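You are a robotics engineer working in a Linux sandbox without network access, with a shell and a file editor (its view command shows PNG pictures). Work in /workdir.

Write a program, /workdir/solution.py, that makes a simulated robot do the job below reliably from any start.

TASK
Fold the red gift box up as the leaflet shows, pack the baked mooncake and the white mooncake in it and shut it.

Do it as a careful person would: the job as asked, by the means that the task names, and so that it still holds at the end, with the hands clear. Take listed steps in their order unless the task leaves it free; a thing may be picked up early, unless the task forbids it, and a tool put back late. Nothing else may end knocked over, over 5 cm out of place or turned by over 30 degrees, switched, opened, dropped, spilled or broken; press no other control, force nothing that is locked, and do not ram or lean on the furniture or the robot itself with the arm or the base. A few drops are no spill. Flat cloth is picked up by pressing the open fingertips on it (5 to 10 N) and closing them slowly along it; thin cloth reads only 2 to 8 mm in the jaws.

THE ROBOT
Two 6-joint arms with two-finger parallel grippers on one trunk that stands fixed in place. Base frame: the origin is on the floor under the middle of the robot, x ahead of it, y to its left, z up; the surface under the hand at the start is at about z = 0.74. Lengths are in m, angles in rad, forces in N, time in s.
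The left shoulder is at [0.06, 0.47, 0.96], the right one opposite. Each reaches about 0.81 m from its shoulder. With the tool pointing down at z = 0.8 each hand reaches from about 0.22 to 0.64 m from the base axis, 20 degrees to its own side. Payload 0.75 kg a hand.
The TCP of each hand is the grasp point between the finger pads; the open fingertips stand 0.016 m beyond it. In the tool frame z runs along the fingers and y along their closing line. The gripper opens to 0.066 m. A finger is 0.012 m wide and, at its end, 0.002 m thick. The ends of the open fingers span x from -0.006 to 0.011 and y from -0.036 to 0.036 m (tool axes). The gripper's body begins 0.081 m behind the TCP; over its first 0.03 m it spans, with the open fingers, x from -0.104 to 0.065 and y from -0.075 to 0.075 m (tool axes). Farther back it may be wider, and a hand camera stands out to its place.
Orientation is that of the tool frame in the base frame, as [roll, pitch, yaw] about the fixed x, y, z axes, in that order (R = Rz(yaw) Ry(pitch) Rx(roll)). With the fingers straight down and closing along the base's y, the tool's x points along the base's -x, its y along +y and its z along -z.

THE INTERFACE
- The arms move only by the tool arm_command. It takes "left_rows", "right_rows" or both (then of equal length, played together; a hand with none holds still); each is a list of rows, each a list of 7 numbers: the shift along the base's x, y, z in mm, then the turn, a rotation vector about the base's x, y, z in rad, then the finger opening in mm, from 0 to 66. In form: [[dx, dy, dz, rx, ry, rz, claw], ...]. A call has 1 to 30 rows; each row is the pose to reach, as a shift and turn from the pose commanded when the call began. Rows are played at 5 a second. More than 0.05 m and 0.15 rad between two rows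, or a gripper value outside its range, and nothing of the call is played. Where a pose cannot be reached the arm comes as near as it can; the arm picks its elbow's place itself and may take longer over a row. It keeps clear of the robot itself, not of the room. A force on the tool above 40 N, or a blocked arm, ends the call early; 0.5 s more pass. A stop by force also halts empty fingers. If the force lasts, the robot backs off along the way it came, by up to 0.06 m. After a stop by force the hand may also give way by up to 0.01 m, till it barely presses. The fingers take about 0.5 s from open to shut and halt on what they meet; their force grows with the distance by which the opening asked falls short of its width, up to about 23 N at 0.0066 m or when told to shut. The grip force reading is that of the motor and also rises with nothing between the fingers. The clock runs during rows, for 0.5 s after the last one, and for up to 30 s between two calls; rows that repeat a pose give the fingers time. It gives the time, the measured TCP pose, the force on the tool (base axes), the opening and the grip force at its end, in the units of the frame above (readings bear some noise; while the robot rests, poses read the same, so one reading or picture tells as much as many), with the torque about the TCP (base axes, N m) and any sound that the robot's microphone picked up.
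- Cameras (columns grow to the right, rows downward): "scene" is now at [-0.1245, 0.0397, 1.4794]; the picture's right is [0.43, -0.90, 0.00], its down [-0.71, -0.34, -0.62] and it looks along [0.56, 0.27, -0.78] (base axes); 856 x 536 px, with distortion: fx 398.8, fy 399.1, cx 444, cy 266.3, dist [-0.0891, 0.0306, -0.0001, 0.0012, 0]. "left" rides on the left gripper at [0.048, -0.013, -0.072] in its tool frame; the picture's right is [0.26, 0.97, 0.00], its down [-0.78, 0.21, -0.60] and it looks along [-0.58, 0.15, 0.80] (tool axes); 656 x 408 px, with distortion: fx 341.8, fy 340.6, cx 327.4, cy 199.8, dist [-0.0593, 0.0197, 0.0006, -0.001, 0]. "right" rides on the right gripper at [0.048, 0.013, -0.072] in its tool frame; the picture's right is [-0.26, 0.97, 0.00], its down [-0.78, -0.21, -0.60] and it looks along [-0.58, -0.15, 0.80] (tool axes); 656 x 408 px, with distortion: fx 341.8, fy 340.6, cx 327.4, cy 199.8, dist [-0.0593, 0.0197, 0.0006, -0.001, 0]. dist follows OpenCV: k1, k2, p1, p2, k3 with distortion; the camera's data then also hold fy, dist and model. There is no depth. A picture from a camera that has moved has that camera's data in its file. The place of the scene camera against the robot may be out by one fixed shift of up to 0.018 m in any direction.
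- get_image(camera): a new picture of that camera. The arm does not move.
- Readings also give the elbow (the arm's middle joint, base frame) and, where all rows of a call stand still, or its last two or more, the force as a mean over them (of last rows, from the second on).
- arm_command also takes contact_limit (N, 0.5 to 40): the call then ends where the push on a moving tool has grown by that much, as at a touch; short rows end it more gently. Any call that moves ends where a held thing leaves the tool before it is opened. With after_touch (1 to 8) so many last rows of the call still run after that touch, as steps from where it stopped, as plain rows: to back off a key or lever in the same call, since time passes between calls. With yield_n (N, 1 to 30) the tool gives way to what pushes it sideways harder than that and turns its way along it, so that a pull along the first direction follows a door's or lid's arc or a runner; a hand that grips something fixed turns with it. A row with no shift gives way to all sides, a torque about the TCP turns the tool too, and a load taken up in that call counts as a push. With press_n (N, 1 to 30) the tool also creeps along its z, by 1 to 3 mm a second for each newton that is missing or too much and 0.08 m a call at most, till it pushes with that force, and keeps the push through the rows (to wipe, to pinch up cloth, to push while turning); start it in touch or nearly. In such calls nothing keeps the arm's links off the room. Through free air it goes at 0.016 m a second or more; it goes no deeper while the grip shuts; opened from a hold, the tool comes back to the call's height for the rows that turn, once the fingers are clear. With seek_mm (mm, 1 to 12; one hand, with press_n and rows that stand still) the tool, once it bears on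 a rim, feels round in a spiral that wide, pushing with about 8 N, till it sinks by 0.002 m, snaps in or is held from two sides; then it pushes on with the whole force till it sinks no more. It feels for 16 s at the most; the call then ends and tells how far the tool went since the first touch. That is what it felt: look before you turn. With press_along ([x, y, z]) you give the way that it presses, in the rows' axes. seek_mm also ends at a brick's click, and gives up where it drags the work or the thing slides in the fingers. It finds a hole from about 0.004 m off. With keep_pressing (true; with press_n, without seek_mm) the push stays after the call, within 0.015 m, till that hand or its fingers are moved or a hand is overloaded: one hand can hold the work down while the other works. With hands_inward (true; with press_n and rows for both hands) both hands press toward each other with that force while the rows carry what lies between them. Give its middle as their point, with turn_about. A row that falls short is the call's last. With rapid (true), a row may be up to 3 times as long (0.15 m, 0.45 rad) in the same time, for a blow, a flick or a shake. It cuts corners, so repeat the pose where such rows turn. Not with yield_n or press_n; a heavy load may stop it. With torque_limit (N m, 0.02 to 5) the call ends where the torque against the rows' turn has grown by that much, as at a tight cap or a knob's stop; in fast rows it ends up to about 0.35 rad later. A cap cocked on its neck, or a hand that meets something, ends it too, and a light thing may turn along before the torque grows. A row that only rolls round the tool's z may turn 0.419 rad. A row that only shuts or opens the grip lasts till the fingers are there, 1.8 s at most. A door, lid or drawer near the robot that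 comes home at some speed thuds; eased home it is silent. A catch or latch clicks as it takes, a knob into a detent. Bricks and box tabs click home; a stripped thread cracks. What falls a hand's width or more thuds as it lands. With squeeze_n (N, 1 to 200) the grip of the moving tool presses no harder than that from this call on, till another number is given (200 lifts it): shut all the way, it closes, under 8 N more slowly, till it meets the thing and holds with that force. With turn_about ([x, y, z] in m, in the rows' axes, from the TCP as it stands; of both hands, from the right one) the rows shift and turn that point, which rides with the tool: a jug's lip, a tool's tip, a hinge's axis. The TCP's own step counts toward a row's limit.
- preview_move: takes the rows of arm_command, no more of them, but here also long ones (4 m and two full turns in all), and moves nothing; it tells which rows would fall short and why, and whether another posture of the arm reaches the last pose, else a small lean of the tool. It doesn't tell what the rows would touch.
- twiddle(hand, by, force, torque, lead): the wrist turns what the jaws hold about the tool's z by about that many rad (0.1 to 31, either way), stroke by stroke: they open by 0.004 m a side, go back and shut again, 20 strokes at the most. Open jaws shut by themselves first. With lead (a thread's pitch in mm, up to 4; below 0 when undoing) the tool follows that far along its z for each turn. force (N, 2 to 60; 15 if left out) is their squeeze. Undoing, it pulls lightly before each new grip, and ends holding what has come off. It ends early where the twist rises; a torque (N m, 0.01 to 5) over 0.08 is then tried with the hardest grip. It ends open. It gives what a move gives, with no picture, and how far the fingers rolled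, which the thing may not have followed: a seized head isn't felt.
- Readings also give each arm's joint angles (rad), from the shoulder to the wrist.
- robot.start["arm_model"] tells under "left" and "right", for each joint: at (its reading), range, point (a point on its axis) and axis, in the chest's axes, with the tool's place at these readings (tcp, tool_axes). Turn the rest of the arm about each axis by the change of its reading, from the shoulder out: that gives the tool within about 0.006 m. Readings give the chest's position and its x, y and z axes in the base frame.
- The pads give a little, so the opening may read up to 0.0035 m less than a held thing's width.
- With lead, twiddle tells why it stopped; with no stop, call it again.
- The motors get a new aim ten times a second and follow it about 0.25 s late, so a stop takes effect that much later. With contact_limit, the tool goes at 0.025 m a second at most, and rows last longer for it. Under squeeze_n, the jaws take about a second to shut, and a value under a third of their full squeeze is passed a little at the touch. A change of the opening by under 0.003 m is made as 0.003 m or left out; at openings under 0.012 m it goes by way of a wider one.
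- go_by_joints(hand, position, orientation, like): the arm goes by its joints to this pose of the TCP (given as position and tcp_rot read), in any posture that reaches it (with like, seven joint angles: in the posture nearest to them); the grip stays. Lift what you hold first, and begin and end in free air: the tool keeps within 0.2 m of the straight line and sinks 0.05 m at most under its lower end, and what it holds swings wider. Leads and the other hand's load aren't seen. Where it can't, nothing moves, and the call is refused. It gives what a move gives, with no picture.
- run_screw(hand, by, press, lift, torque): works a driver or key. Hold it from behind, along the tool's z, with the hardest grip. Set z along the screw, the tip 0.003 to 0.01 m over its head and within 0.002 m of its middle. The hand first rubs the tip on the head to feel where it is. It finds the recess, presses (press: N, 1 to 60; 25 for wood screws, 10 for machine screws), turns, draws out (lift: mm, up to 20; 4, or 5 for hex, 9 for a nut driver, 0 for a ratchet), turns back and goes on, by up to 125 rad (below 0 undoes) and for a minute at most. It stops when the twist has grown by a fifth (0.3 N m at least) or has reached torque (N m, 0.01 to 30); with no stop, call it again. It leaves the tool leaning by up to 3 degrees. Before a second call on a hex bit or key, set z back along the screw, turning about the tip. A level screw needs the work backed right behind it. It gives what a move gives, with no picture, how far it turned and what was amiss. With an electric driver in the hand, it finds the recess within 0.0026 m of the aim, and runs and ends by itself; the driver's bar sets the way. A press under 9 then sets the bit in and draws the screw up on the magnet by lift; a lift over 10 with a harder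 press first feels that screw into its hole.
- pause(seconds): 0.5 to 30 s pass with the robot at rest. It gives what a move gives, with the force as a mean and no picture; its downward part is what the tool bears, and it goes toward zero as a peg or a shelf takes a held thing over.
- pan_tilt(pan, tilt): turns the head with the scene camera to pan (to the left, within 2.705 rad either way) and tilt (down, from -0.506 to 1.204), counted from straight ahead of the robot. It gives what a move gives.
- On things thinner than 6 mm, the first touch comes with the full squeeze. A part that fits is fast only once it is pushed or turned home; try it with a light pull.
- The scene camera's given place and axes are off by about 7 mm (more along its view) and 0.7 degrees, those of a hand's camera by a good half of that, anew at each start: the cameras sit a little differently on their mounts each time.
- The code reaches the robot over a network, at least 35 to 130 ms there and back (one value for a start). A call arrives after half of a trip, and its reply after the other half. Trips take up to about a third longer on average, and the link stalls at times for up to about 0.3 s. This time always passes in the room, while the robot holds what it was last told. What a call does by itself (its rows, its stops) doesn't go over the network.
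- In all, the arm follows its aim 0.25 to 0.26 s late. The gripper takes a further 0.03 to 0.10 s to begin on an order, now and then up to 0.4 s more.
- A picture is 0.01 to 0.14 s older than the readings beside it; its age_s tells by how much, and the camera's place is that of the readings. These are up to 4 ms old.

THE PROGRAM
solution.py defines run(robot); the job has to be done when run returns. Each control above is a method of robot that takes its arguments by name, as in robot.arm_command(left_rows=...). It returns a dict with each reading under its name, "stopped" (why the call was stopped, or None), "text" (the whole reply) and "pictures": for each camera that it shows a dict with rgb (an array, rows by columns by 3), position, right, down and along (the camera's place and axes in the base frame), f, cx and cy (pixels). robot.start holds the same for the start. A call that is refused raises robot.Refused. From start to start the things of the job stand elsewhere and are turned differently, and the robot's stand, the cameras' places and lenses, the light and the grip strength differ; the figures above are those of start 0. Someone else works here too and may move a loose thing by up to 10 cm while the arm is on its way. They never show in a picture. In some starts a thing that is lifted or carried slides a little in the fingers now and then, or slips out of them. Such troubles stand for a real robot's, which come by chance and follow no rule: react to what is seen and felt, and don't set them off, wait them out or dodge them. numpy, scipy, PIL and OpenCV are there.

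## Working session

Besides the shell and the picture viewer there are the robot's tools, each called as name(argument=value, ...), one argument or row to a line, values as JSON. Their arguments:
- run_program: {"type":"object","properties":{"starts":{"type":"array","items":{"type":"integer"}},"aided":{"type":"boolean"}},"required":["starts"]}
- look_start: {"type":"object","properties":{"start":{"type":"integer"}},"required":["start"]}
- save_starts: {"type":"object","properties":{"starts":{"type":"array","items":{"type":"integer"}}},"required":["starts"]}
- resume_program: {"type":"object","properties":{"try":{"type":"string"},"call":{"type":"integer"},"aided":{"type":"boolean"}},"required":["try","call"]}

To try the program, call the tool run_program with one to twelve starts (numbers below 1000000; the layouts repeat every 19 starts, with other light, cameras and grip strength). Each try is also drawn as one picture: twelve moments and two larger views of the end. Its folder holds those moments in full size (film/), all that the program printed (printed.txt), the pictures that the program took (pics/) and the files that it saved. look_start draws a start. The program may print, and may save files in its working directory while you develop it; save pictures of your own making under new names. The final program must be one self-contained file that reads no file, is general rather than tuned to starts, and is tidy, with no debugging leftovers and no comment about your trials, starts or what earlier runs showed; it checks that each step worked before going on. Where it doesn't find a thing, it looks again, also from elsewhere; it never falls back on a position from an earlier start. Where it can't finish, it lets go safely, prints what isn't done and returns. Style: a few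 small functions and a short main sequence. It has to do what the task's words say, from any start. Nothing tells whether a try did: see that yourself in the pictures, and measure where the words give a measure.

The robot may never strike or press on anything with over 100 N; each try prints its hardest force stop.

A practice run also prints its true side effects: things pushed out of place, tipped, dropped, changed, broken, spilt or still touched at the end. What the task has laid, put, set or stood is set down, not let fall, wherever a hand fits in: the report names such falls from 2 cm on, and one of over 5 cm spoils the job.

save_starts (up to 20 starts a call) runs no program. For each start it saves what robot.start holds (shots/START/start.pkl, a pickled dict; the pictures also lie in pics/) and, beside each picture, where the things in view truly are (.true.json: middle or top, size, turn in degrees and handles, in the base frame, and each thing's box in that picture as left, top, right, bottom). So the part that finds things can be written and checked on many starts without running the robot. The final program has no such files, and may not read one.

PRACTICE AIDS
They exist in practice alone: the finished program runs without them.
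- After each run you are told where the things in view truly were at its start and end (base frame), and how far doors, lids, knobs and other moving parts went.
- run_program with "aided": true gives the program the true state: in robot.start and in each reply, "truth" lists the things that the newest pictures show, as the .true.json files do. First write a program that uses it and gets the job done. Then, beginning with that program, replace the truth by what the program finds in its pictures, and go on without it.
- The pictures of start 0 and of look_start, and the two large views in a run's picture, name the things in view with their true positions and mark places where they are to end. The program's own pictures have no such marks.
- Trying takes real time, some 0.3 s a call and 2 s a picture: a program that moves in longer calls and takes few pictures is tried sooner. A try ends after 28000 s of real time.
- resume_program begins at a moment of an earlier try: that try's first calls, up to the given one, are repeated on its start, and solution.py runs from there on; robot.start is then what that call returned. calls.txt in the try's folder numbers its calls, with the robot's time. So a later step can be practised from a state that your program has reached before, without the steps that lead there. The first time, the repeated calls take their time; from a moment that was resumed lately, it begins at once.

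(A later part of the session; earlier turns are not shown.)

```bash
cd /workdir/dev; cat vis.py world.py
```

```text
# ---------------------------------------------------------------- pictures
PIVOT = np.array([0, 0, 100.0])            # near the fingertips, in a hand camera's frame


class View:
    """A picture with its camera, and maps of what is red card and what is dark robot."""

    def __init__(self, picture):
        self.pose = frame(np.array([picture[k] for k in ('right', 'down', 'along')]).T,
                          np.array(picture['position']) * 1000)
        self.picture = picture
        self.focal = np.array([picture['f'], picture.get('fy', picture['f'])])
        self.middle = np.array([picture['cx'], picture['cy']])
        self.dist = np.array(picture.get('dist', np.zeros(5)))
        self.rgb = cv2.GaussianBlur(np.float32(picture['rgb']), (0, 0), 0.8)
        self.log = np.log(self.rgb + 8)
        r, g, b = self.log.transpose(2, 0, 1)
        self.red = np.clip((r - g - np.maximum(g - b, 0) - 0.28) / 0.2, 0, 1)
        light = self.rgb.max(2)
        dark = (light < 0.5 * np.percentile(light, 97)) & (self.red < 0.3)
        self.dark = np.float32(cv2.morphologyEx(np.uint8(dark), cv2.MORPH_OPEN, np.ones((7, 7))))
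        self.near_dark = cv2.dilate(self.dark, np.ones((7, 7)))

    def pixels(self, points):
        """Points in the camera's frame to pixels."""
        depth = np.maximum(points[..., 2], 5)
        x, y = np.clip(points[..., 0] / depth, -2, 2), np.clip(points[..., 1] / depth, -2, 2)
        k1, k2, p1, p2, _ = self.dist
        rr = x * x + y * y
        gain = 1 + k1 * rr + k2 * rr * rr
        return self.middle + self.focal * np.stack([x * gain + 2 * p1 * x * y + p2 * (rr + 2 * x * x),
                                                    y * gain + 2 * p2 * x * y + p1 * (rr + 2 * y * y)], -1)

    def rays(self, pixels):
        K = np.array([[self.focal[0], 0, self.middle[0]], [0, self.focal[1], self.middle[1]], [0, 0, 1]])
        flat = cv2.undistortPoints(np.float64(pixels).reshape(-1, 1, 2), K, self.dist)[:, 0]
        return np.c_[flat, np.ones(len(flat))]

    def sample(self, image, pixels):
        return cv2.remap(image, np.float32(pixels), None, cv2.INTER_LINEAR, borderMode=cv2.BORDER_REPLICATE)

    def holds(self, pixels, margin=3):
        return ((pixels > margin) & (pixels < np.array(self.red.shape[::-1]) - margin)).all(-1)

    def card_edges(self, pixels, normals, reach):
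        """How strongly red card ends at each whole step along the normals, within the reach."""
        line = pixels[:, None] + np.arange(-reach - 4, reach + 5)[None, :, None] * normals[:, None]
        log, red, dark = (self.sample(image, line) for image in (self.log, self.red, self.dark))
        step = np.linalg.norm(log[:, 5:-3] - log[:, 3:-5], axis=2)
        return step * red[:, 2:-6] * (1 - np.maximum(dark[:, 8:], dark[:, 6:-2])) * self.holds(line[:, 4:-4])


def peaks(strength, floor):
    """For each row the offset of the best peak from the middle, near ones preferred, and whether there is one."""
    reach = strength.shape[1] // 2
    offsets = np.arange(-reach, reach + 1)
    a, b, c = strength[:, :-2], strength[:, 1:-1], strength[:, 2:]
    worth = np.where((b >= a) & (b > c) & (b > floor), np.minimum(b, 0.5), 0) * (1 - 0.7 * abs(offsets[1:-1]) / reach)
    rows, best = np.arange(len(b)), worth.argmax(1)
    a, b, c = a[rows, best], b[rows, best], c[rows, best]
    return offsets[best + 1] + 0.5 * (a - c) / np.minimum(a - 2 * b + c, -1e-6), worth[rows, best] > 0


def image_edges(view, points, tangents, outward):
    """Pixels and outward image normals of edge points given in the camera's frame."""
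    pixels = view.pixels(points)
    normals = (view.pixels(points + tangents) - pixels)[:, ::-1] * (1, -1)
    normals *= np.sign(((view.pixels(points + outward) - pixels) * normals).sum(1))[:, None]
    return pixels, normals / (np.linalg.norm(normals, axis=1)[:, None] + 1e-9)


def box_edges(view, box, angles, skip=(), masked=True):
    """The box's edges as they should appear; box is its frame in the camera's frame."""
    names, points, normals = visible_edges(inv(box)[:3, 3], angles)
    frames = {name: box @ T for name, T in fold(angles).items()}
    placed = carry(frames, names, points)
    pixels, across = image_edges(view, placed, carry(frames, names, points + np.cross(normals, Z)) - placed,
                                 carry(frames, names, points + normals) - placed)
    keep = view.holds(pixels) & (placed[:, 2] > 20) & ~np.isin(names, skip)
    if masked and keep.any():
        keep[keep] = view.sample(view.near_dark, pixels[keep, None])[:, 0] < 0.5
    return names[keep], points[keep], pixels[keep], across[keep]


def scan_hinge(view, box, angles, name, skip):
    """The angle of this hinge that suits the picture best, whatever was expected."""
    def support(angle):
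        _, _, pixels, normals = box_edges(view, box, {**angles, name: angle}, skip)
        strength = view.card_edges(pixels, normals, 3) * (1 - abs(np.arange(-3, 4)) / 8) if len(pixels) else np.zeros((0, 1))
        return (np.interp(strength.max(1), (0.03, 0.15), (-0.6, 0.6)).sum()) - min(abs(angle - angles[name]) / 8, 4)

    return max(np.arange(-56., 150, 2), key=support)


def fit_box(view, box, spread, angles, free, reaches, x, skip=()):
    """Move the box (a frame in the camera's frame) and its free hinges onto the picture's edges.

    spread is the covariance of its shift and turn about the fingertips, free the uncertainty of each
    free hinge. Gives that shift and turn, their covariance, the angles, and the share of edges found."""
    scale = scipy.linalg.block_diag(np.linalg.cholesky(spread), np.diag(list(free.values())))

    def state(x):
        x = scale @ x
        return nudge(PIVOT, x[:6]) @ box, {**angles, **{n: angles.get(n, 0) + d for n, d in zip(free, x[6:])}}

    def project(x):
        T, bends = state(x)
        return view.pixels(apply(T, carry(fold(bends), names, points)))

    for reach in reaches:
        names, points, pixels, normals = box_edges(view, *state(x), skip)
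        if len(names) < 10:
            return None
        offset, found = peaks(view.card_edges(pixels, normals, reach), 0.08)
        J = np.stack([((project(x + 0.01 * e) - pixels) * normals).sum(1) / 0.01 for e in np.eye(len(x))], 1)
        step, H = robust_step(J, offset, found, x, max(reach / 6, 0.6), 0.15)
        x += step
    good = found & (abs(offset - J @ step) < 1.5)
    spread = scale @ inv(H) @ scale.T
    return SimpleNamespace(step=(scale @ x)[:6], spread=spread[:6, :6], angles=state(x)[1],
                           doubt=dict(zip(free, np.sqrt(np.diag(spread)[6:]))),
                           support={n: np.where(good, 1, -2)[names == n].sum() for n in PANELS},
                           count=good.sum(), share=good.mean(), box=state(x)[0],
                           info=dict(pixels=pixels, res=offset - J @ step, found=found, names=names))


def find_edges(view, box, spread, angles, doubt, unsure):
    """The best fit from several starts: first without the unsure hinges, which are then sought one by one."""
    wide = np.sqrt(np.trace(spread[:3, :3])) > 6 or any(d > 6 for n, d in doubt.items() if n not in unsure)
    fit = None
    for seed in range(12):
        new = fit_box(view, box, spread, angles, doubt, (40, 40) * int(wide) + (24, 14, 8, 5, 3, 3),
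                      np.random.default_rng(seed).normal(size=6 + len(doubt)) * (seed > 0), family(unsure))
        if new and (fit is None or new.count > fit.count):
            fit = new
        if fit and fit.share > 0.8 - 0.03 * seed:
            break
    if fit and unsure:
        angles = dict(fit.angles)
        for i, name in enumerate(unsure):
            angles[name] = scan_hinge(view, fit.box, angles, name, family(unsure[i + 1:]))
        start = np.r_[np.linalg.solve(np.linalg.cholesky(spread), fit.step), np.zeros(len(doubt))]
        fit = fit_box(view, box, spread, angles, {**doubt, **dict.fromkeys(unsure, 6)}, (8, 5, 3, 3), start)
    return fit


def finger_edges(gap):
    """Points, tangents and outward directions along the outline of both fingertips (tool frame)."""
    rows = []
    for side in (1, -1):
        a, b, a_up, b_up = (np.array([[8.75, 0.4, 16.85], [-1.3, 0, 15.95], [15, 13.55, -14], [-18.5, 4.6, -34]])
                            + Y * gap / 2) * (1, side, 1)
        for start, end, outward in ((a, a_up, X), (b, b_up, -X), (a, b, Z)):
            rows += [(point, unit(end - start), outward) for point in np.linspace(start, end, 14)[2:-2]]
    return [np.array(column) for column in zip(*rows)]


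def fit_fingers(view, tool, gap):
    """The tool's frame in the camera's frame, from the outline of the fingertips; None if they don't show."""
    points, tangents, outward = finger_edges(gap)
    sigma, x = np.array([4, 4, 5, 0.004, 0.004, 0.004]), np.zeros(6)

    def state(x):
        return nudge(np.zeros(3), x * sigma) @ tool

    for reach in (45, 45, 30, 15, 8, 4, 3):
        T = state(x)
        pixels, normals = image_edges(view, apply(T, points), tangents @ T[:3, :3].T, outward @ T[:3, :3].T)
        line = pixels[:, None] + np.arange(-reach - 4, reach + 5)[None, :, None] * normals[:, None]
        light, dark = view.sample(view.rgb.max(2), line), view.sample(view.dark, line)
        offset, found = peaks((light[:, 5:-3] - light[:, 3:-5]) / 200 * dark[:, :-8] * (1 - dark[:, 8:]), 0.08)
        J = np.stack([((view.pixels(apply(state(x + 0.01 * e), points)) - pixels) * normals).sum(1) / 0.01
                      for e in np.eye(6)], 1)
        step = robust_step(J, offset, found, x, max(reach / 5, 0.5))[0]
        x += step
    return state(x) if (found & (abs(offset - J @ step) < 1)).mean() > 0.85 else None


def robust_step(J, offset, found, x, scale, worth=1.0):
    """A least-squares step that shrugs off false matches; x is in units of its own uncertainty."""
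    step = np.zeros(len(x))
    for _ in range(8):
        weight = worth * found / (scale ** 2 + (offset - J @ step) ** 2)
        H = J.T @ (J * weight[:, None]) + np.eye(len(x))
        step = np.linalg.solve(H, J.T @ (weight * offset) - x)
    return step, H

# ---------------------------------------------------------------- what is known
CAKE_RADIUS, CAKE_HEIGHT = 27.5, 31.0
PLATFORM = (182, 872)                      # the robot's own platform lies nearer and lower than this


class World:
    """The arms and the box, with one joint estimate of the arms' errors and the box's place."""
    ARM_SPREAD = np.r_[np.radians([0.8, 0.8, 0.8, 2.5, 3, 4]), 7, 7, 7, np.radians([0.4, 0.4, 0.4])]
    JITTER = np.r_[[0.45] * 3, [0.002] * 3]

    def __init__(self, robot):
        self.robot = robot
        self.arms = self.left, self.right = Arm(robot, 'left'), Arm(robot, 'right')
        self.state = np.zeros(27)
        self.left.error, self.right.error, self.place = self.state[:12], self.state[12:24], self.state[24:]
        self.spread = np.diag(np.r_[self.ARM_SPREAD, self.ARM_SPREAD, 0, 0, 0] ** 2)
        self.angles = {name: 0.0 for name in PANELS}
        self.doubt = {}                    # of the hinges that have been bent, in degrees
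        self.cakes, self.edge = [], None

    def other(self, arm):
        return self.right if arm is self.left else self.left

    def box(self, place=None):
        x, y, yaw = self.place if place is None else place
        return frame(spin(Z, yaw), (x, y, TABLE))

    def panel(self, name, changed=()):
        return self.box() @ fold({**self.angles, **dict(changed)})[name]

    def hinge(self, name, changed=()):
        """A frame on this hinge: x leads away from it in the parent's plane, z is the parent's inward normal."""
        parent, point, away, _ = PANELS[name]
        return self.panel(parent, changed) @ frame(np.array([(*away, 0), np.cross(Z, (*away, 0)), Z]).T, (*point, CARD / 2))

    def loosen(self, shift, turn):
        """The box may have moved by about so many mm and degrees."""
        self.spread[24:, 24:] += np.diag([shift, shift, np.radians(turn)]) ** 2

    def expect(self, name, angle, doubt):
        self.angles[name], self.doubt[name] = angle, doubt

    def view(self, arm):
        view = self.lens = View(self.robot.get_image(camera=arm.side)['pictures'][arm.side])
        if arm.mount is None:
            arm.mount = fit_fingers(view, inv(view.pose) @ arm.read, arm.opening)
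        return view

    def look(self, arm, *unsure):
        """Update the estimate from this hand's picture, seeking the unsure hinges anew; the first one must show."""
        view = self.view(arm)
        if arm.mount is None:
            return False
        part = slice(0, 12) if arm is self.left else slice(12, 24)

        def seen(state):
            return arm.mount @ inv(arm.pose(state[part])) @ self.box(state[24:])

        box, G = seen(self.state), np.zeros((6, 27))
        for i in range(27):
            change = seen(self.state + 1e-4 * np.eye(27)[i]) @ inv(box)
            G[:, i] = np.r_[apply(change, PIVOT) - PIVOT, rotvec(change[:3, :3])] / 1e-4
        spread = G @ self.spread @ G.T + np.diag(self.JITTER ** 2)
        fit = find_edges(view, box, spread, self.angles, self.doubt, unsure)
        DEBUG(self, arm, view, box, fit, spread, unsure)
        if fit is None or fit.count < 40 or fit.share < 0.65:
            return False
        vague = [n for n in unsure if sum(fit.support[m] for m in family([n])) < 12 or fit.doubt[n] > 2.5]
        if unsure and unsure[0] in vague:
            return False
        gain = self.spread @ G.T @ inv(spread)
        self.state += gain @ fit.step
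        self.spread -= gain @ (spread - fit.spread) @ gain.T
        self.angles.update({name: angle for name, angle in fit.angles.items() if name not in vague})
        self.doubt.update({name: max(doubt, 1.5) for name, doubt in fit.doubt.items() if name not in vague})
        return True

    def viewpoints(self, arm, names):
        """Poses of this hand from which these panels show their angles well, the best first."""
        target = np.mean([apply(self.panel(n), (*np.mean(PANELS[n][3], 0), 0)) for n in names], 0)
        other = hull(self.other(arm).aim, self.other(arm).gap, 10)
        views = []
        for tilt, heading, distance in product((5, 30), range(0, 360, 30), (170, 220)):
            R = lean(bearing(SHOULDER[arm.side] - target), tilt, heading)
            views.append(Move(arm, [(frame(R, target - R @ apply(inv(arm.mount), np.array([0, -0.15, 1]) * distance)), 66)]))
        views = self.rank(views, np.vstack([self.obstacles(), other]))
        for view in views:
            T = view.path[0][0]
            box = arm.mount @ inv(T) @ self.box()
            hands = apply(arm.mount @ inv(T), np.vstack([hull(T, 66), other]))
            panels, points, pixels, normals = box_edges(self.lens, box, self.angles, masked=False)
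            clear = cKDTree(self.lens.pixels(hands[hands[:, 2] > 15])).query(pixels)[0] > 20
            worth = [min(clear[~np.isin(panels, family(names))].sum(), 150) / 3]
            for name in names:
                turned = apply(box, carry(fold({**self.angles, name: self.angles[name] + 1}), panels, points))
                worth.append(np.minimum(abs(((self.lens.pixels(turned) - pixels) * normals).sum(1)), 1.5)[clear].sum())
            view.penalty = view.cost / 2 + sum(apart(arm.aim, T)) / 600 + sum(20 / (value + 1) for value in worth)
        return [view.path[0][0] for view in sorted(views, key=lambda view: view.penalty)]

    def inspect(self, arm, *names):
        """Find the box's place and measure these hinges, from several places if need be."""
        if not names and self.look(arm):
            return
        tried = []
        for T in self.viewpoints(arm, names or ['bottom']):
            if len(tried) < 4 and all(apart(T, A)[1] > 35 for A in tried):
                tried.append(T)
                self.travel(arm, T, 66)
                if self.look(arm, *names):
                    return
                self.loosen(8, 4)
        raise Trouble(f"cannot make out the box's {' and '.join(names) or 'place'}")

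    def obstacles(self, spare=()):
        """Points on the cakes and on the raised panels, except the spared ones."""
        names = np.array(list(PANELS))[CHART[SURFACE[:, 1] + 250, SURFACE[:, 0] + 250]]
        card = apply(self.box(), carry(fold(self.angles), names, SURFACE + Z * CARD / 2))
        return np.vstack([card[(card[:, 2] > TABLE + 8) & ~np.isin(names, spare)], np.zeros((1, 3))]
                         + [cake + CAKE for cake in self.cakes])

    def cost(self, arm, poses, obstacles):
        """How awkward these (pose, opening) pairs are for the arm; from 1 on they cannot be used."""
        costs = [strain(arm.side, pose[0]) for pose in poses]
        if max(costs) >= 1:
            return max(costs) + 10
        for T, gap, *_ in poses:
            x, y, z = (points := hull(T, gap)).T
            room = min(obstacles.query(points, distance_upper_bound=20)[0].min(), z[:len(BODY)].min() - TABLE,
                       np.maximum(x - PLATFORM[0], z - PLATFORM[1]).min() + 4, self.beyond(points).min())
            costs.append(max(16 - room, 0) / 12)
        return max(costs) + 0.1 * np.mean(costs) - 0.1

    def beyond(self, points):
        """How far these points keep from what stands around the free part of the table."""
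        x, y, z = points.T
        return np.minimum(np.max([self.edge + 310 + np.minimum(0.5 * (z - TABLE), 70) - x, y - 120, z - 1020], 0),
                          np.max([self.edge + 170 - x, 430 - y, z - 1020], 0))

    def rank(self, options, obstacles):
        """The usable ones of these moves, the least awkward first."""
        tree = cKDTree(obstacles)
        moves = [SimpleNamespace(**{**vars(move), 'cost': self.cost(move.arm, sample(move.path), tree)}) for move in options]
        return sorted((move for move in moves if move.cost < 1), key=lambda move: move.cost + move.penalty)

    def travel(self, arm, T, gap=None, spare=()):
        """Take the hand there by a way that keeps clear of everything."""
        gap, other = arm.gap if gap is None else gap, self.other(arm)
        obstacles = cKDTree(np.vstack([self.obstacles(spare), hull(other.aim, other.gap, 6)]))

        def lifted(A, height):
            return frame(p=Z * max(TABLE + height - A[2, 3], 0)) @ A

        def awkward(way):
            poses = [(between(arm.side, A, B, share), max(gap, arm.gap)) for A, B in zip([arm.aim] + way, way)
                     for share in np.linspace(0, 1, 3 + int(apart(A, B)[0] / 20 + apart(A, B)[1] / 10))[1:-1]]
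            return self.cost(arm, poses, obstacles)

        ways = [[T]] + [[lifted(arm.aim, height), *via, lifted(T, height), T]
                        for via in ([], [REST[arm.side]]) for height in (90, 130, 180, 250)]
        enough = max(0.6, self.cost(arm, [(arm.aim, arm.gap), (T, gap)], obstacles) + 0.05)
        way = next((way for way in ways if awkward(way) < enough), None) or min(ways, key=awkward)
        arm.follow([(A, gap) for A in way], 40)

    def park(self, arm):
        if apart(arm.aim, REST[arm.side])[0] > 20:
            self.travel(arm, REST[arm.side])


def sample(path):
    return path[::len(path) // 6 + 1] + path[-1:] * (len(path) > 5)


SURFACE = np.array([(x, y, 0) for x in range(-132, 133, 6) for y in range(-160, 240, 6) if CHART[y + 250, x + 250] >= 0])
CAKE = np.array([(r * np.cos(a), r * np.sin(a), z) for a in np.arange(0, 6.28, 0.3)
                 for r, z in ((CAKE_RADIUS, 8), (CAKE_RADIUS, 19), (CAKE_RADIUS, CAKE_HEIGHT), (13, CAKE_HEIGHT))])
REST = {'left': frame(lean(0, 0, 60), (290, 370, 930)), 'right': frame(lean(0, 0, 120), (290, -270, 930))}
```

```bash
cd /workdir/dev; cat steps.py cakes.py
```

```text
# ---------------------------------------------------------------- folding
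def bearing(vector):
    return np.degrees(np.arctan2(vector[1], vector[0]))


def raised(T, height):
    return frame(p=Z * height) @ T


def Move(arm, path, penalty=0.0, **details):
    return SimpleNamespace(arm=arm, path=path, penalty=penalty, **details)


def holds(world, spots):
    """Ways of pressing the card on the table at one of these spots."""
    moves = []
    for arm, (rank, spot) in product(world.arms, enumerate(spots)):
        point = apply(world.box(), (*spot, CARD))
        home = bearing(SHOULDER[arm.side] - point)
        for azimuth, tilt in product(home + np.array([-50, -25, 0, 25, 50]), (15, 30, 40, 47)):
            moves.append(Move(arm, [(fingertip(lean(azimuth, tilt, azimuth + 90), point), 0)], 0.05 * rank, point=point))
    return moves


def pair(world, moves, spare, holders, what):
    """The best of these moves together with a way for the other hand to hold the box."""
    obstacles, pairs = world.obstacles(), []
    usable = {arm: world.rank([holder for holder in holders if holder.arm is not arm], obstacles) for arm in world.arms}
    for move in world.rank([move for move in moves if usable[move.arm]], world.obstacles(spare))[:30]:
        if pairs and move.cost + move.penalty > pairs[0][0]:
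            break
        swept = np.vstack([hull(T, gap, 6) for T, gap, *_ in move.path[::len(move.path) // 8 + 1]])
        for holder in world.rank(usable[move.arm], np.vstack([obstacles, swept]))[:1]:
            lever = abs(np.cross(holder.point - move.point, move.line)[2]) if hasattr(move, 'line') else 0
            pairs.append((move.cost + move.penalty + 0.7 * holder.cost ** 2 + holder.penalty + lever / 100, move, holder))
            pairs.sort(key=lambda pair: pair[0])
    if not pairs:
        raise Trouble(f'no room to {what}')
    NOTE(what, *pairs[0][1:])
    return pairs[0][1:]


def hold(world, move, force=15):
    T, gap = move.path[0]
    world.travel(move.arm, raised(T, 20), gap)
    move.arm.follow([(T,), (T, gap, -Z * force)], 7)
    world.loosen(2, 1)


def drag(world, goal, spots):
    """Slide the box to this place, without turning it, under a pressed fingertip."""
    for _ in range(4):
        shift = np.r_[goal - world.place[:2], 0]
        if np.linalg.norm(shift) < 9:
            return
        moves = [Move(move.arm, [(frame(p=shift * share) @ move.path[0][0], 0) for share in (0, 1)], move.penalty)
                 for move in holds(world, spots)]
        move = best(world, moves, world.obstacles(), 'slide the box')
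        world.park(world.other(move.arm))
        hold(world, move, 13)
        move.arm.go(move.path[1][0], 0, -13 * Z, 12)
        move.arm.go(pace=7)
        move.arm.rise(60, 66)
        world.place[:2] += shift[:2]
        world.loosen(2 + np.linalg.norm(shift) / 20, 2)
        world.inspect(move.arm)
    raise Trouble('the box does not slide')


def recentre(world, goal=None):
    world.goal = world.goal if goal is None else np.array(goal, float)
    if np.linalg.norm(world.goal - world.place[:2]) > 15:
        drag(world, world.goal, [(0, 0), (0, 30), (0, -30)])


def best(world, moves, obstacles, what):
    moves = world.rank(moves, obstacles)
    if not moves:
        raise Trouble(f'no room to {what}')
    NOTE(what, moves[0])
    return moves[0]


def on_flap(hinge, length, how, angle, gap=66, bite=0.0):
    """The pose with the finger at the lower edge of a flap at this angle, its tip reaching so far past that edge."""
    R, finger, along = how
    out, up = rot(-Y, angle) @ X, rot(-Y, angle) @ Z
    face = unit(hinge[:3, :3].T @ R @ (0, finger * 0.09, -1) * (1, 0, 1))
    point = length * out - CARD / 2 * up + along * Y - bite * (face if face[0] < out[0] else out)
    return fingertip(R, apply(hinge, point), finger, gap)


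def arc(hinge, length, how, start, end):
    """The way of a finger that pushes a flap over by its face."""
    path = []
    for angle in np.linspace(start, end, int((end - start) / 7) + 2):
        bite = max(np.clip(length * np.sin(np.radians(start)) - 1, 0, 12), np.interp(angle, (45, 75), (0, 12)))
        push = rot(-Y, angle) @ (-np.interp(angle, (30, 70), (5, 0)), 0, min(0.3 * (angle - start), 0.08 * angle))
        gap = np.interp(angle, (15, 55, 140), (66, 30, 24))
        path.append((on_flap(hinge, length, how, angle, gap, bite), gap, hinge[:3, :3] @ push))
    return path


def sweeps(world, name, length, alongs, end):
    hinge, moves = world.hinge(name), []
    out, side = hinge[:3, 0], hinge[:3, 1]
    for arm, along, tilt, slant, finger in product(world.arms, alongs, (10, 18), range(-40, 41, 10), (1, -1)):
        how = rot(side, tilt) @ rot(out, slant) @ lean(0, 0, bearing(finger * out)), finger, along
        if strain(arm.side, fingertip(how[0], hinge[:3, 3])) < 1.2:
            moves.append(Move(arm, arc(hinge, length, how, slope(world, name, length), end), abs(slant) / 150, how=how,
                              point=apply(hinge, along * Y), line=out))
    return moves


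def slope(world, name, length):
    """The angle at which a flap's far edge stands, seen from its hinge; there may be more creases between."""
    _, hinge, away, _ = PANELS[name]
    x, y = np.add(hinge, np.multiply(away, length - 2))
    last = list(PANELS)[CHART[int(y) + 250, int(x) + 250]]
    out, _, up = apply(inv(world.hinge(name)) @ world.panel(last), (x, y, CARD / 2))
    return np.degrees(np.arctan2(up, out))


def pinch(hinge, length, how, angle, slack):
    """The pose and opening with one fingertip on the card behind a crease and the other at the flap's edge."""
    slant, finger, along = how
    out, side = hinge[:3, 0], hinge[:3, 1]
    pin = np.array([length - 63, along, CARD / 2])
    span = rot(-Y, angle) @ (length + slack, along, 0.5 - CARD / 2) - pin
    gap = min(np.linalg.norm(span), 66)
    R = rot(side, -np.degrees(np.arctan2(span[2], span[0]))) @ rot(out, slant) @ lean(0, 0, bearing(finger * out))
    return fingertip(R, apply(hinge, pin), -finger, gap), gap


def prise(world, name, length, alongs):
    """Pin the card with one finger, nip the edge of a flat flap with the other and tip it up, so that it stays ajar."""
    moves = [Move(arm, [pinch(world.hinge(name), length, how, angle, 3) for angle in (0, 38)], abs(how[0]) / 100, how=how)
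             for arm, how in product(world.arms, product(range(-36, 37, 12), (1, -1), alongs))]
    move = best(world, moves, world.obstacles(family([name])), 'lift the ' + name)
    arm, press = move.arm, -30 * Z

    def at(angle, slack):
        return pinch(world.hinge(name), length, move.how, angle, slack)[0]

    world.park(world.other(arm))
    world.travel(arm, raised(at(0, 3), 40), 66)
    world.inspect(arm)
    arm.go(raised(at(0, 3), 4), pace=15)
    arm.settle()
    arm.follow([(at(0, 3),), (at(0, 3), 66, press)], 8)
    arm.follow([(at(0, -1), 42, press)] * 2, 13, squeeze_n=8 if name in ('top', 'flap') else 6.5)
    g0=arm.opening
    rep(world,arm,'     0',move.how[1])
    for g in ((3,7,12,20),(29,38)):
        arm.follow([(at(angle, -1), 42, press) for angle in g], 8)
        rep(world,arm,'     %d'%g[-1],move.how[1])
    print('   prise',name,'%.1f %.1f'%(g0,arm.opening),tstr(arm.reply))
    arm.follow([(at(38, 6), 66, press / 6), (at(38, 6), 66), (raised(at(34, 6), 10),), (raised(at(20, 6), 45),)], 15)
    world.expect(name, 14, 5)
    world.loosen(6, 2)
    world.inspect(arm, name)
    print('   prised',astr(world.angles),'|',tstr(arm.reply))


def sweep(world, name, length, alongs, spots, end, wait):
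    """Push a lifted flap over to this angle, hold it there a while and let it come back; the other hand holds the box."""
    move, holder = pair(world, sweeps(world, name, length, alongs, end), family([name]), holds(world, spots), 'fold the ' + name)
    arm, out, rest = move.arm, world.hinge(name)[:3, 0], 0.58 * end
    world.park(arm)
    hold(world, holder, 18)
    world.travel(arm, frame(p=15 * out + 45 * Z) @ move.path[0][0], 66)
    world.look(arm)
    print('   before',astr(world.angles),'|',tstr(arm.reply))
    path = arc(world.hinge(name), length, move.how, slope(world, name, length), end)
    arm.follow([(frame(p=12 * out + 20 * Z) @ path[0][0], 66), (frame(p=5 * out + 3 * Z) @ path[0][0],)], 20)
    arm.settle()
    arm.follow(path, 6, squeeze_n=200)
    rep(world, arm, ' end', move.how[1])
    arm.insist(world.hinge(name)[:3, :3] @ rot(-Y, end) @ Z, np.interp(end, (90, 150), (6, 30)))
    rep(world, arm, ' end', move.how[1]); print(arm.push)
    world.robot.pause(seconds=wait)
    back = arc(world.hinge(name), length, move.how, rest - 8, end)[::-1]
    arm.follow([(frame(p=out * 12 * i / len(back)) @ T, gap) for i, (T, gap, _) in enumerate(back)], 15)
    arm.rise(50, 66)
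    holder.arm.rise(40)
    ears = family([name])[1:] * name.startswith('side')
    for ear in ears:
        world.expect(ear, -30, 8)
    world.expect(name, rest, 8)
    world.loosen(2, 1)
    world.inspect(arm, name, *ears)
    print(name,'seen',astr(world.angles),'|',tstr(arm.reply))


def lift_edge(world, name, length, alongs):
    for _ in range(5):
        if np.radians(slope(world, name, length)) * length > 5:
            return
        recentre(world)
        prise(world, name, length, alongs)
    raise Trouble(f'the edge of the {name} does not lift')


def crease(world, name, length, alongs, spots, end, enough, wait):
    """Bend a flap so far over that it stays up."""
    for _ in range(4):
        lift_edge(world, *(('top', 55) if name == 'front' and world.angles[name] < 4 else (name, length)), alongs)
        recentre(world)
        sweep(world, name, length, alongs, spots, end, wait)
        if world.angles[name] > enough:
            return
    raise Trouble(f'the {name} does not stay up')


def straddle(hinge, axis, finger, angle, inside, clear):
    """The pose and opening with one finger behind an ear at this angle and the other inside or outside its side."""
    axis, turn, up = hinge[:3, :3].T @ axis, rot(-Y, angle), np.sign(hinge[2, 1]) * Y
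    faces = [(turn @ X * (40 if inside else 36), -turn @ Z, 0, finger),
             (-16 * X, Z, clear, -finger) if inside else (-X * np.interp(angle, (30, 100), (22, 34)), -Z, clear, -finger)]
    tips = [point + 10 * normal for point, normal, _, _ in faces]
    for _ in range(4):
        across = tips[0] - tips[1] - axis * ((tips[0] - tips[1]) @ axis)
        gap, across = min(np.linalg.norm(across), 66), unit(across) * finger
        R = np.array([np.cross(across, axis), across, axis]).T
        T = frame(R, np.mean(tips, 0) - R @ TIP)
        for tip, (point, normal, room, side) in zip(tips, faces):
            points = apply(T, (FINGER + Y * gap / 2) * (1, side, 1))
            tip += normal * (CARD / 2 + room - ((points[points @ up < 27] - point) @ normal).min())
    return hinge @ T, gap


def round_corner(world, name, how, start, end, inside):
    """The way of two fingers that turn an ear; they first tip its side out a little, and at last set it upright."""
    side, path = PANELS[name][0], []
    now = world.angles[side]
    for angle in np.linspace(start - 15, end, int((end - start) / 9) + 3):
        tipped = np.interp(angle, (start - 15, start + 10), (now, min(now, 82))) if inside else np.interp(angle, (110, end), (now, 91))
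        clear = np.interp(angle, (start - 15, start + (5 if inside else 60)), (6, 0))
        path.append(straddle(world.hinge(name, {side: tipped}), *how, angle, inside, clear))
    return path


def turn_ear(world, arm, name, how, end, inside):
    path = round_corner(world, name, how, world.angles[name], end, inside)
    (T, gap), rest, side = path[0], 0.56 * end, PANELS[name][0]
    world.travel(arm, raised(T, 45), gap)
    arm.go(T, pace=12)
    arm.follow(path, 6, squeeze_n=10)
    rep(world,arm,'   in')
    world.robot.pause(seconds=2)
    world.expect(side, min(world.angles[side], 82) if inside else 90, 4)
    arm.follow(round_corner(world, name, how, rest - 5, end, inside)[::-1], 12, squeeze_n=200)
    arm.rise(45, 66)
    world.expect(name, rest, 6)
    world.loosen(2, 1)


def fold_ear(world, name):
    """Bend an ear in against a finger inside its side, then pinch it flat to the side, so that it stays turned in."""
    x, y = np.sign(PANELS[name][1]) * (-1, 1)
    spots = [(40 * x, 20 * y), (40 * x, -20 * y), (0, -30 * y), (45 * x, 62 * y)]
    for _ in range(4):
        recentre(world)
        hinge, moves = world.hinge(name), []
        for arm, finger, turn, tilt in product(world.arms, (1, -1), (-50, 0, 50), (0, 10, 18, 26)):
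            how = lean(bearing(SHOULDER[arm.side] - hinge[:3, 3]) + turn, tilt, 0)[:, 2], finger
            path = [straddle(hinge, *how, *stage, 0) for stage in ((-15, 1), (45, 1), (100, 1), (35, 0), (165, 0))]
            moves.append(Move(arm, path, 4 * (1 - abs(how[0] @ hinge[:3, 1])), how=how))
        move, holder = pair(world, moves, [name, PANELS[name][0]], holds(world, spots), 'fold the ' + name)
        arm = move.arm
        world.park(arm)
        hold(world, holder, 15)
        world.travel(arm, raised(move.path[0][0], 55), 66)
        world.look(arm)
        if world.angles[name] < 40:
            turn_ear(world, arm, name, move.how, 100, True)
            world.look(arm)
            print(name,'seen %.1f'%world.angles[name],tstr(arm.reply))
        turn_ear(world, arm, name, move.how, 165, False)
        world.inspect(arm, name)
        holder.arm.rise(40)
        print(name,'seen %.1f'%world.angles[name],tstr(arm.reply))
        if world.angles[name] > 72:
            return
    raise Trouble(f'the {name} does not stay in')


def roll_over(world, how, upright, end):
    """The way of a fingertip that rolls the front wall up and over while the other finger comes down behind it."""
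    slant, finger, along = how
    hinge, path = world.hinge('front'), []
    out, side = hinge[:3, 0], hinge[:3, 1]
    front, bent = world.angles['front'], world.angles['top'] + world.angles['inner']
    stages = [(a, bent, 3 * (a - front) / (upright - front)) for a in np.arange(front - 8, upright, 8)]
    stages += [(upright, b, min(3 + (b - bent) / 10, 5)) for b in np.linspace(bent, end, int((end - bent) / 11) + 2)]
    for front, bent, force in stages:
        top, total = np.interp(bent, (0, 105, 152, 180), (0, 92, 95, 58)), front + bent
        panel = world.box() @ fold({'front': front, 'top': top, 'inner': bent - top})['inner']
        tilt = np.interp(total, (60, 180, 250), (30, 15, 0))
        R = rot(side, tilt) @ rot(out, slant) @ lean(0, 0, bearing(finger * out))
        tip = apply(panel, (along, -109.6 - np.interp(total, (60, 150, 230), (44, 41, 38)), 0))
        points = apply(inv(panel), tip + (FINGER - TIP) * (1, -finger, 1) @ R.T)
        tip -= panel[:3, 2] * points[abs(points[:, 1] + 134) < 25, 2].max()
        gap = (CARD / 2 + np.interp(total, (170, 210), (8, 0)) - (tip - hinge[:3, 3]) @ out) / np.cos(np.radians(tilt))
        gap = np.clip(gap, 45 if total < 180 else 0, 66)
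        push = panel[:3, 2] * max(force, 0)
        push = push * (total < 235) - out * (push @ out) * (180 < total < 235)
        path.append((frame(R, tip - R @ (TIP - Y * finger * gap / 2)), gap, push))
    return path


def lock_front(world):
    """Roll the front wall over its ears and pinch it until its tabs click into the bottom."""
    moves = [Move(arm, roll_over(world, (slant, finger, 0), 90, 180), abs(slant) / 100, how=(slant, finger, 0))
             for arm, slant, finger in product(world.arms, range(-30, 31, 10), (1, -1))]
    spare = family(['front']) + ['fear+', 'fear-']
    move, holder = pair(world, moves, spare, holds(world, [(0, 30), (0, 40), (0, 20)]), 'roll the front wall over')
    arm, out = move.arm, world.hinge('front')[:3, 0]
    world.park(arm)
    hold(world, holder, 15)
    for upright,end in ((90,180),):
        path = roll_over(world, move.how, upright, end)
        world.travel(arm, frame(p=12 * out + 30 * Z) @ path[0][0], 66)
        world.look(arm)
        path = roll_over(world, move.how, upright, end)
        arm.go(*path[0], pace=12)
        for i in range(0,len(path),2):
            arm.follow(path[i:i+2], 6, squeeze_n=10)
            rep(world,arm,'  %d'%i,-move.how[1]); SOUND(arm)
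        if end<180:
            world.robot.pause(seconds=2)
            arm.follow([(T,66) for T,_,_ in path[:3:-1]],15)
            arm.follow([(frame(p=30*out+20*Z)@arm.aim,66)],15)
            rep(world,arm,'  free')
            world.expect('front',52,5); world.expect('top',50,10); world.expect('inner',2,2)
            for name in ('side+','side-','fear+','fear-'): world.expect(name,world.angles[name],4)
            world.inspect(arm,'top'); print(astr(world.angles))
            save(w:=world,'w3.pkl'); world.robot.pause(seconds=0.5)
    for force in (8,12,16,23):
        arm.follow([(arm.aim,0)]*6, squeeze_n=force)
        rep(world,arm,'  sq %d'%force,-move.how[1])
        if force==23: DEBUGPIC(world.view(holder.arm)); DEBUGPIC(world.view(arm)); save(world,'w5.pkl'); world.robot.pause(seconds=0.55)
        if SOUND(arm): break
    arm.go(gap=30, squeeze_n=200)
    arm.rise(60,66)
    rep(world,arm,'  free')
    for name in family(['front']):
        world.expect(name, 90, 2)
    for name in ('side+','side-','fear+','fear-'):
        world.expect(name, 90, 3)
    world.inspect(arm)
    holder.arm.rise(60)
    print(astr(world.angles))

# ---------------------------------------------------------------- the cakes
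GRIP_HEIGHT = 17


def grip(centre, heading, tilt):
    R = rot(rot(Z, heading) @ X, tilt) @ lean(0, 0, heading)
    return frame(R, centre + Z * GRIP_HEIGHT - R @ TIP)


def carry_cake(world, index, goals):
    """Take a cake with a light grip and set it down on one of these (place, heading of the jaws or None)."""
    cake = world.cakes.pop(index)
    moves = [Move(arm, [(grip(cake, heading, tilt), 66), (grip(goal, heading, tilt), 60)], abs(tilt) / 100, how=(heading, tilt), goal=goal)
             for arm, goal, heading, tilt in product(world.arms, goals, range(0, 360, 20), (0, 15, -15, 30, -30))]
    move = best(world, moves, world.obstacles(), 'carry a cake')
    arm = move.arm
    world.park(world.other(arm))
    world.travel(arm, raised(move.path[0][0], 60), 66)
    DEBUGPIC(world.view(arm))
    arm.go(raised(move.path[0][0], 22), pace=15)
    arm.settle()
    arm.go(move.path[0][0], pace=8)
    arm.follow([(arm.aim, 0)], 40, squeeze_n=4)
    arm.follow([(arm.aim, 0)] * 5, 40)
    print('grip',arm.opening,arm.reply[arm.side+'_gripper_force'])
    arm.rise(70)
    arm.go(raised(move.path[1][0], 70), pace=20)
    arm.go(raised(move.path[1][0], 10), pace=15)
    arm.settle()
    print('grip',arm.opening,arm.reply[arm.side+'_gripper_force'])
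    arm.go(move.path[1][0], pace=4)
    arm.follow([(arm.aim, 62)] * 4, 40, squeeze_n=200)
    arm.rise(60)
    world.cakes.insert(index, move.goal)
```

```bash
cd /workdir/dev; cat show.py dbg.py x2.py mk.sh fake.py e29.py e33.py e35.py e36.py
```

```text
def draw(view, box, angles, info=None, zoom=1.5, text=''):
    im=(255*(np.clip(view.rgb,0,255)/255)**0.7).astype(np.uint8)
    im=cv2.resize(im,None,fx=zoom,fy=zoom,interpolation=cv2.INTER_CUBIC)
    if info is not None:
        for p,r,f in zip(info['pixels'],info['res'],info['found']):
            cv2.circle(im,tuple(np.int32(((p+0.5)*zoom-0.5)*16)),20,(0,255,0) if f and abs(r)<1.2 else (255,255,0) if f else (0,0,255),-1,cv2.LINE_AA,4)
    elif box is not None:
        for p in box_edges(view,box,angles)[2]: cv2.circle(im,tuple(np.int32(((p+0.5)*zoom-0.5)*16)),20,(0,255,255),-1,cv2.LINE_AA,4)
    cv2.putText(im,text,(5,18),0,0.55,(0,255,255),2)
    return im
def sheet(ims,cols,path='/tmp/a.png'):
    h=max(i.shape[0] for i in ims); w=max(i.shape[1] for i in ims)
    ims=[np.pad(i,((0,h-i.shape[0]),(0,w-i.shape[1]),(0,0))) for i in ims]
    while len(ims)%cols: ims.append(ims[0]*0)
    cv2.imwrite(path,np.vstack([np.hstack(ims[i:i+cols]) for i in range(0,len(ims),cols)])[...,::-1])
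import pickle
np.set_printoptions(precision=1,suppress=True,linewidth=200)
NAMES={'front wall':'front','wall top':'top','inner wall':'inner','back wall':'back','lid':'lid','lid flap':'flap'}
for a_,b_ in (('right','+'),('left','-')):
    NAMES.update({a_+' side':'side'+b_,a_+' front ear':'fear'+b_,a_+' back ear':'bear'+b_,a_+' lid wing':'wing'+b_})
def truth(o):
    t={x['name'].replace('red gift box','').strip():x for x in o.get('truth') or []}
    return {NAMES[k]:v['now'] for k,v in t.items() if 'now' in v and k in NAMES}, t.get('')
def astr(a): return ' '.join(f'{k}={v:.0f}' for k,v in sorted(a.items()) if abs(v)>1.5)
def tstr(o):
    a,b=truth(o)
    return astr(a)+(f" box {np.array(b['centre'])*1000} {b['yaw']:.0f} t{b['tilt']}" if b else '')
NPIC=[0]
def DEBUG(w,arm,view,box,fit,spread=None,unsure=()):
    NPIC[0]+=1
    pickle.dump((view.picture,box,spread,dict(w.angles),dict(w.doubt),unsure,truth(arm.reply)[0]),open(f'look{NPIC[0]:03d}.pkl','wb'))
    if fit is None: print('look',NPIC[0],'none'); return
    if fit.share<0.8: print('look',NPIC[0],arm.side[0],'n',fit.count,'share %.2f'%fit.share,'step',fit.step[:3],np.degrees(fit.step[3:]),astr(fit.angles))
    cv2.imwrite(f'look{NPIC[0]:03d}.jpg',draw(view,fit.box,fit.angles,fit.info,1,str(NPIC[0]))[...,::-1])
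def tip(side,gap): return np.array([3.7,side*gap/2,16.3])
def rep(w,arm,tag='',s=1):
    B=inv(w.box()); T=B@arm.pose(); A=B@arm.aim
    print(tag,arm.side[0],'tip',apply(T,tip(s,arm.opening)),'err',T[:3,3]-A[:3,3],'gap %.0f'%arm.opening,'F',np.array(arm.reply[arm.side+'_wrist_force']),'|',tstr(arm.reply))
def save(w,name='w.pkl'):
    pickle.dump(({k:v for k,v in w.__dict__.items() if k not in('robot','left','right','place','arms','lens')},[{k:v for k,v in a.__dict__.items() if k not in('robot','reply','error')} for a in (w.left,w.right)]),open(name,'wb'))
def load(robot,path):
    w=World(robot); d,arms=pickle.load(open(path,'rb')); w.state[:]=d.pop('state'); w.__dict__.update(d)
    for a,d in zip((w.left,w.right),arms): a.__dict__.update(d)
    return w
def start_from_truth(robot):
    w=World(robot); b=truth(robot.start)[1]
    w.place[:]=b['centre'][0]*1000,b['centre'][1]*1000,np.radians(b['yaw']); w.loosen(3,1)
    return w
def NOTE(what,*moves):
    t='  plan '+what
    for m in moves:
        R=m.path[0][0][:3,:3]
        t+=' | %s cost %.2f tilt %.0f az %.0f cam %.0f'%(m.arm.side[0],m.cost,np.degrees(np.arccos(-R[2,2])),np.degrees(np.arctan2(-R[1,2],-R[0,2])),np.degrees(np.arctan2(R[1,0],R[0,0])))
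    print(t)
EDGES=[230,320,185,250,305,185,250,300,290,250,265,245,285,300,270,300,305,255,295]
def SOUND(arm):
    t=[l for l in arm.reply['text'].split('\n') if any(k in l.lower() for k in ('sound','click','heard','microphone'))]
    if t: print('SOUND',t,[k for k in arm.reply if 'sound' in k or 'hear' in k])
    return t
def DEBUGPIC(view):
    NPIC[0]+=1
    pickle.dump(view.picture,open(f'pic{NPIC[0]:03d}.pkl','wb'))
def toward(arm,p):
    d=SHOULDER[arm.side]-p; return np.degrees(np.arctan2(d[1],d[0]))
def calib(w,arm):
    c=w.box()[:3,3]; az=toward(arm,c); n=rot(Z,az)@X
    first=True
    for r,dz,daz,tilt,roll in ((20,200,0,5,0),(40,130,60,25,50),(30,110,-60,25,-40),(20,90,0,0,100),(40,80,0,0,-100),(30,70,0,10,0)):
        for extra in range(0,200,5):
            R=rot(rot(Z,az)@Y,min(extra,40-tilt))@lean(az+daz,tilt,az-90+roll); T=frame(R,c+n*(r+max(0,extra-40)*2)+Z*dz)
            if strain(arm.side,T)<0.8: break
        if first: arm.anchor(T); first=False
        else: arm.go(T)
        w.look(arm); arm.aim=arm.pose()
        d=abs(joints(arm.side,arm.read)-arm.q).max()
        if d>0.01: print('joint mismatch',d)
    print(arm.side,np.degrees(arm.error[:6]),arm.error[6:9],w.place[:2],np.degrees(w.place[2]))
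#!/bin/bash
# mk.sh file... : geom box vis arm world show dbg + files
cd /workdir/dev; cat geom.py box.py vis.py arm.py world.py steps.py cakes.py show.py dbg.py "$@" > ../solution.py
"""A kinematic stand-in for the robot, for checking plans offline."""
import pickle,sys,numpy as np,time
sys.path.insert(0,'/workdir'); import solution as S
from scipy.spatial.transform import Rotation
class Fake:
    Refused=RuntimeError
    def __init__(s,start=16):
        s.start=pickle.load(open(f'/workdir/shots/{start}/start.pkl','rb')); s.r=dict(s.start); s.t=0; s.n=0
    def sync(s,w):
        s.w=w
    def out(s,side,T,gap=None):
        q=S.joints(side,T); q=q+S.give(side,q,np.zeros(3)); T=S.chain(side,q)[0]
        s.r[side+'_position']=list(T[:3,3]/1000); s.r[side+'_tcp_rot']=list(Rotation.from_matrix(T[:3,:3]).as_euler('xyz'))
        s.r[side+'_joint angles']=np.insert(q*(np.array([-1,1,1,-1,1,-1]) if side=='left' else 1),2,0)
        if gap is not None: s.r[side+"_finger_gap"]=(55 if gap==42 else 52 if gap==0 and getattr(s.w,side).laden else gap)/1000
        s.n+=1; return dict(s.r)
    def go_by_joints(s,hand,position,orientation,like=None):
        s.t+=3; return s.out(hand,S.frame(Rotation.from_euler('xyz',orientation).as_matrix(),np.array(position)*1000))
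    def arm_command(s,left_rows=None,right_rows=None,**o):
        for side,rows in (('left',left_rows),('right',right_rows)):
            if rows:
                p=np.zeros(7)
                for r in rows:
                    assert np.linalg.norm(np.array(r[:3])-p[:3])<50,(r,p)
                    assert (Rotation.from_rotvec(r[3:6])*Rotation.from_rotvec(p[3:6]).inv()).magnitude()<0.15,(r,p)
                    p=np.array(r)
                s.t+=len(rows)*0.2+0.6; res=s.out(side,getattr(s.w,side).command,rows[-1][6])
        return res
    def get_image(s,camera): return s.start
    def pause(s,seconds): s.t+=seconds; return dict(s.r)
def offline(start=16):
    f=Fake(start); init=S.World.__init__
    def new(self,robot): init(self,robot); robot.sync(self)
    S.World.__init__=new
    def look(self,arm,*a,**k): f.n+=1; self.doubt={k:2 for k in self.doubt}; return True
    S.World.look=look; S.World.inspect=look; S.World.view=lambda *a:None; S.DEBUGPIC=lambda *a:None; S.save=lambda *a:None
    return f
if __name__=='__main__':
    f=offline(); t=time.time(); S.run(f); print('sim',f.t,'calls',f.n,'cpu',time.time()-t)
def run(robot):
    w=load(robot,'/workdir/runs/051_start16/w1.pkl'); a=w.left; b=w.right
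    try:
        recentre(w,(405,160))
        lift_edge(w,'top',55,(0,-15,15))
        for name in ('side+','side-'):
            lift_edge(w,name,50.5,(0,-18,18))
        recentre(w,(405,50))
        save(w,'w1.pkl'); robot.pause(seconds=0.51)
        for name in ('side+','side-'):
            crease(w,name,50.5,(-36,-18,0,18,36),[(0,-20),(0,-36),(0,20),(0,36)],162,87,3)
        save(w,'w2.pkl'); robot.pause(seconds=0.52)
        for name in ('fear+','fear-','bear+','bear-'):
            fold_ear(w,name)
        save(w,'w3.pkl'); robot.pause(seconds=0.53)
        crease(w,'front',106.2,(0,-15,15),[(0,15),(0,0),(0,28)],88,30,2)
        save(w,'w4.pkl'); robot.pause(seconds=0.54)
        lock_front(w)
    finally: save(w)
def run(robot):
    w=load(robot,'/workdir/runs/061_start16/w4.pkl'); a=w.left; b=w.right
    try:
        lock_front(w)
    finally: save(w)
def run(robot):
    w=load(robot,'/workdir/runs/062_start16/w5.pkl'); a=w.left; b=w.right
    R=b.aim[:3,:3]; f=1 if R[1,1]>0 else -1
    def at(gap,z,dy=0): return fingertip(R,apply(w.box(),(0,-53+gap/2+dy,z)))
    rep(w,b,'0',f)
    b.follow([(at(24,18),24,-5*Z),(at(31,5),31,-10*Z),(at(31,5),31,-10*Z)],5,squeeze_n=8); rep(w,b,'down',f)
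    b.follow([(at(31,6),31,0*Z)],5); rep(w,b,'level',f)
    for force,gap in ((10,26),(13,24),(16,18),(19,14),(23,10)):
        b.follow([(at(min(b.opening,gap+6),6.5),0,2*Z)]*5,squeeze_n=force); rep(w,b,'sq %d'%force,f); SOUND(b)
    b.follow([(at(b.opening,5),0,-6*Z)]*3,squeeze_n=12); rep(w,b,'dn',f); SOUND(b)
    b.go(at(30,8),30,squeeze_n=200); rep(w,b,'open',f); SOUND(b)
    b.rise(60,66); rep(w,b,'free',f)
    save(w)
def run(robot):
    w=load(robot,'/workdir/runs/063_start16/w.pkl'); a=w.left; b=w.right
    for k,v in (('front',90),('top',70),('inner',108),('side+',90),('side-',90),('fear+',90),('fear-',90)): w.expect(k,v,2)
    print(b.robot.start['text'][-600:])
    w.look(b)
    p=apply(w.box(),(0,-45.5,55))
    R=lean(-110,20,4)
    w.travel(b,raised(fingertip(R,p),15),0); b.settle()
    for force in (0,5,10,15,22,30):
        b.go(fingertip(R,p),0,-force*Z,pace=5); rep(w,b,'F %d'%force); SOUND(b)
    b.rise(50,66); rep(w,b,'free')
    for k,v in (('top',90),('inner',90)): w.expect(k,v,3)
    a.rise(60,66); w.inspect(b); print(astr(w.angles))
    save(w)
```

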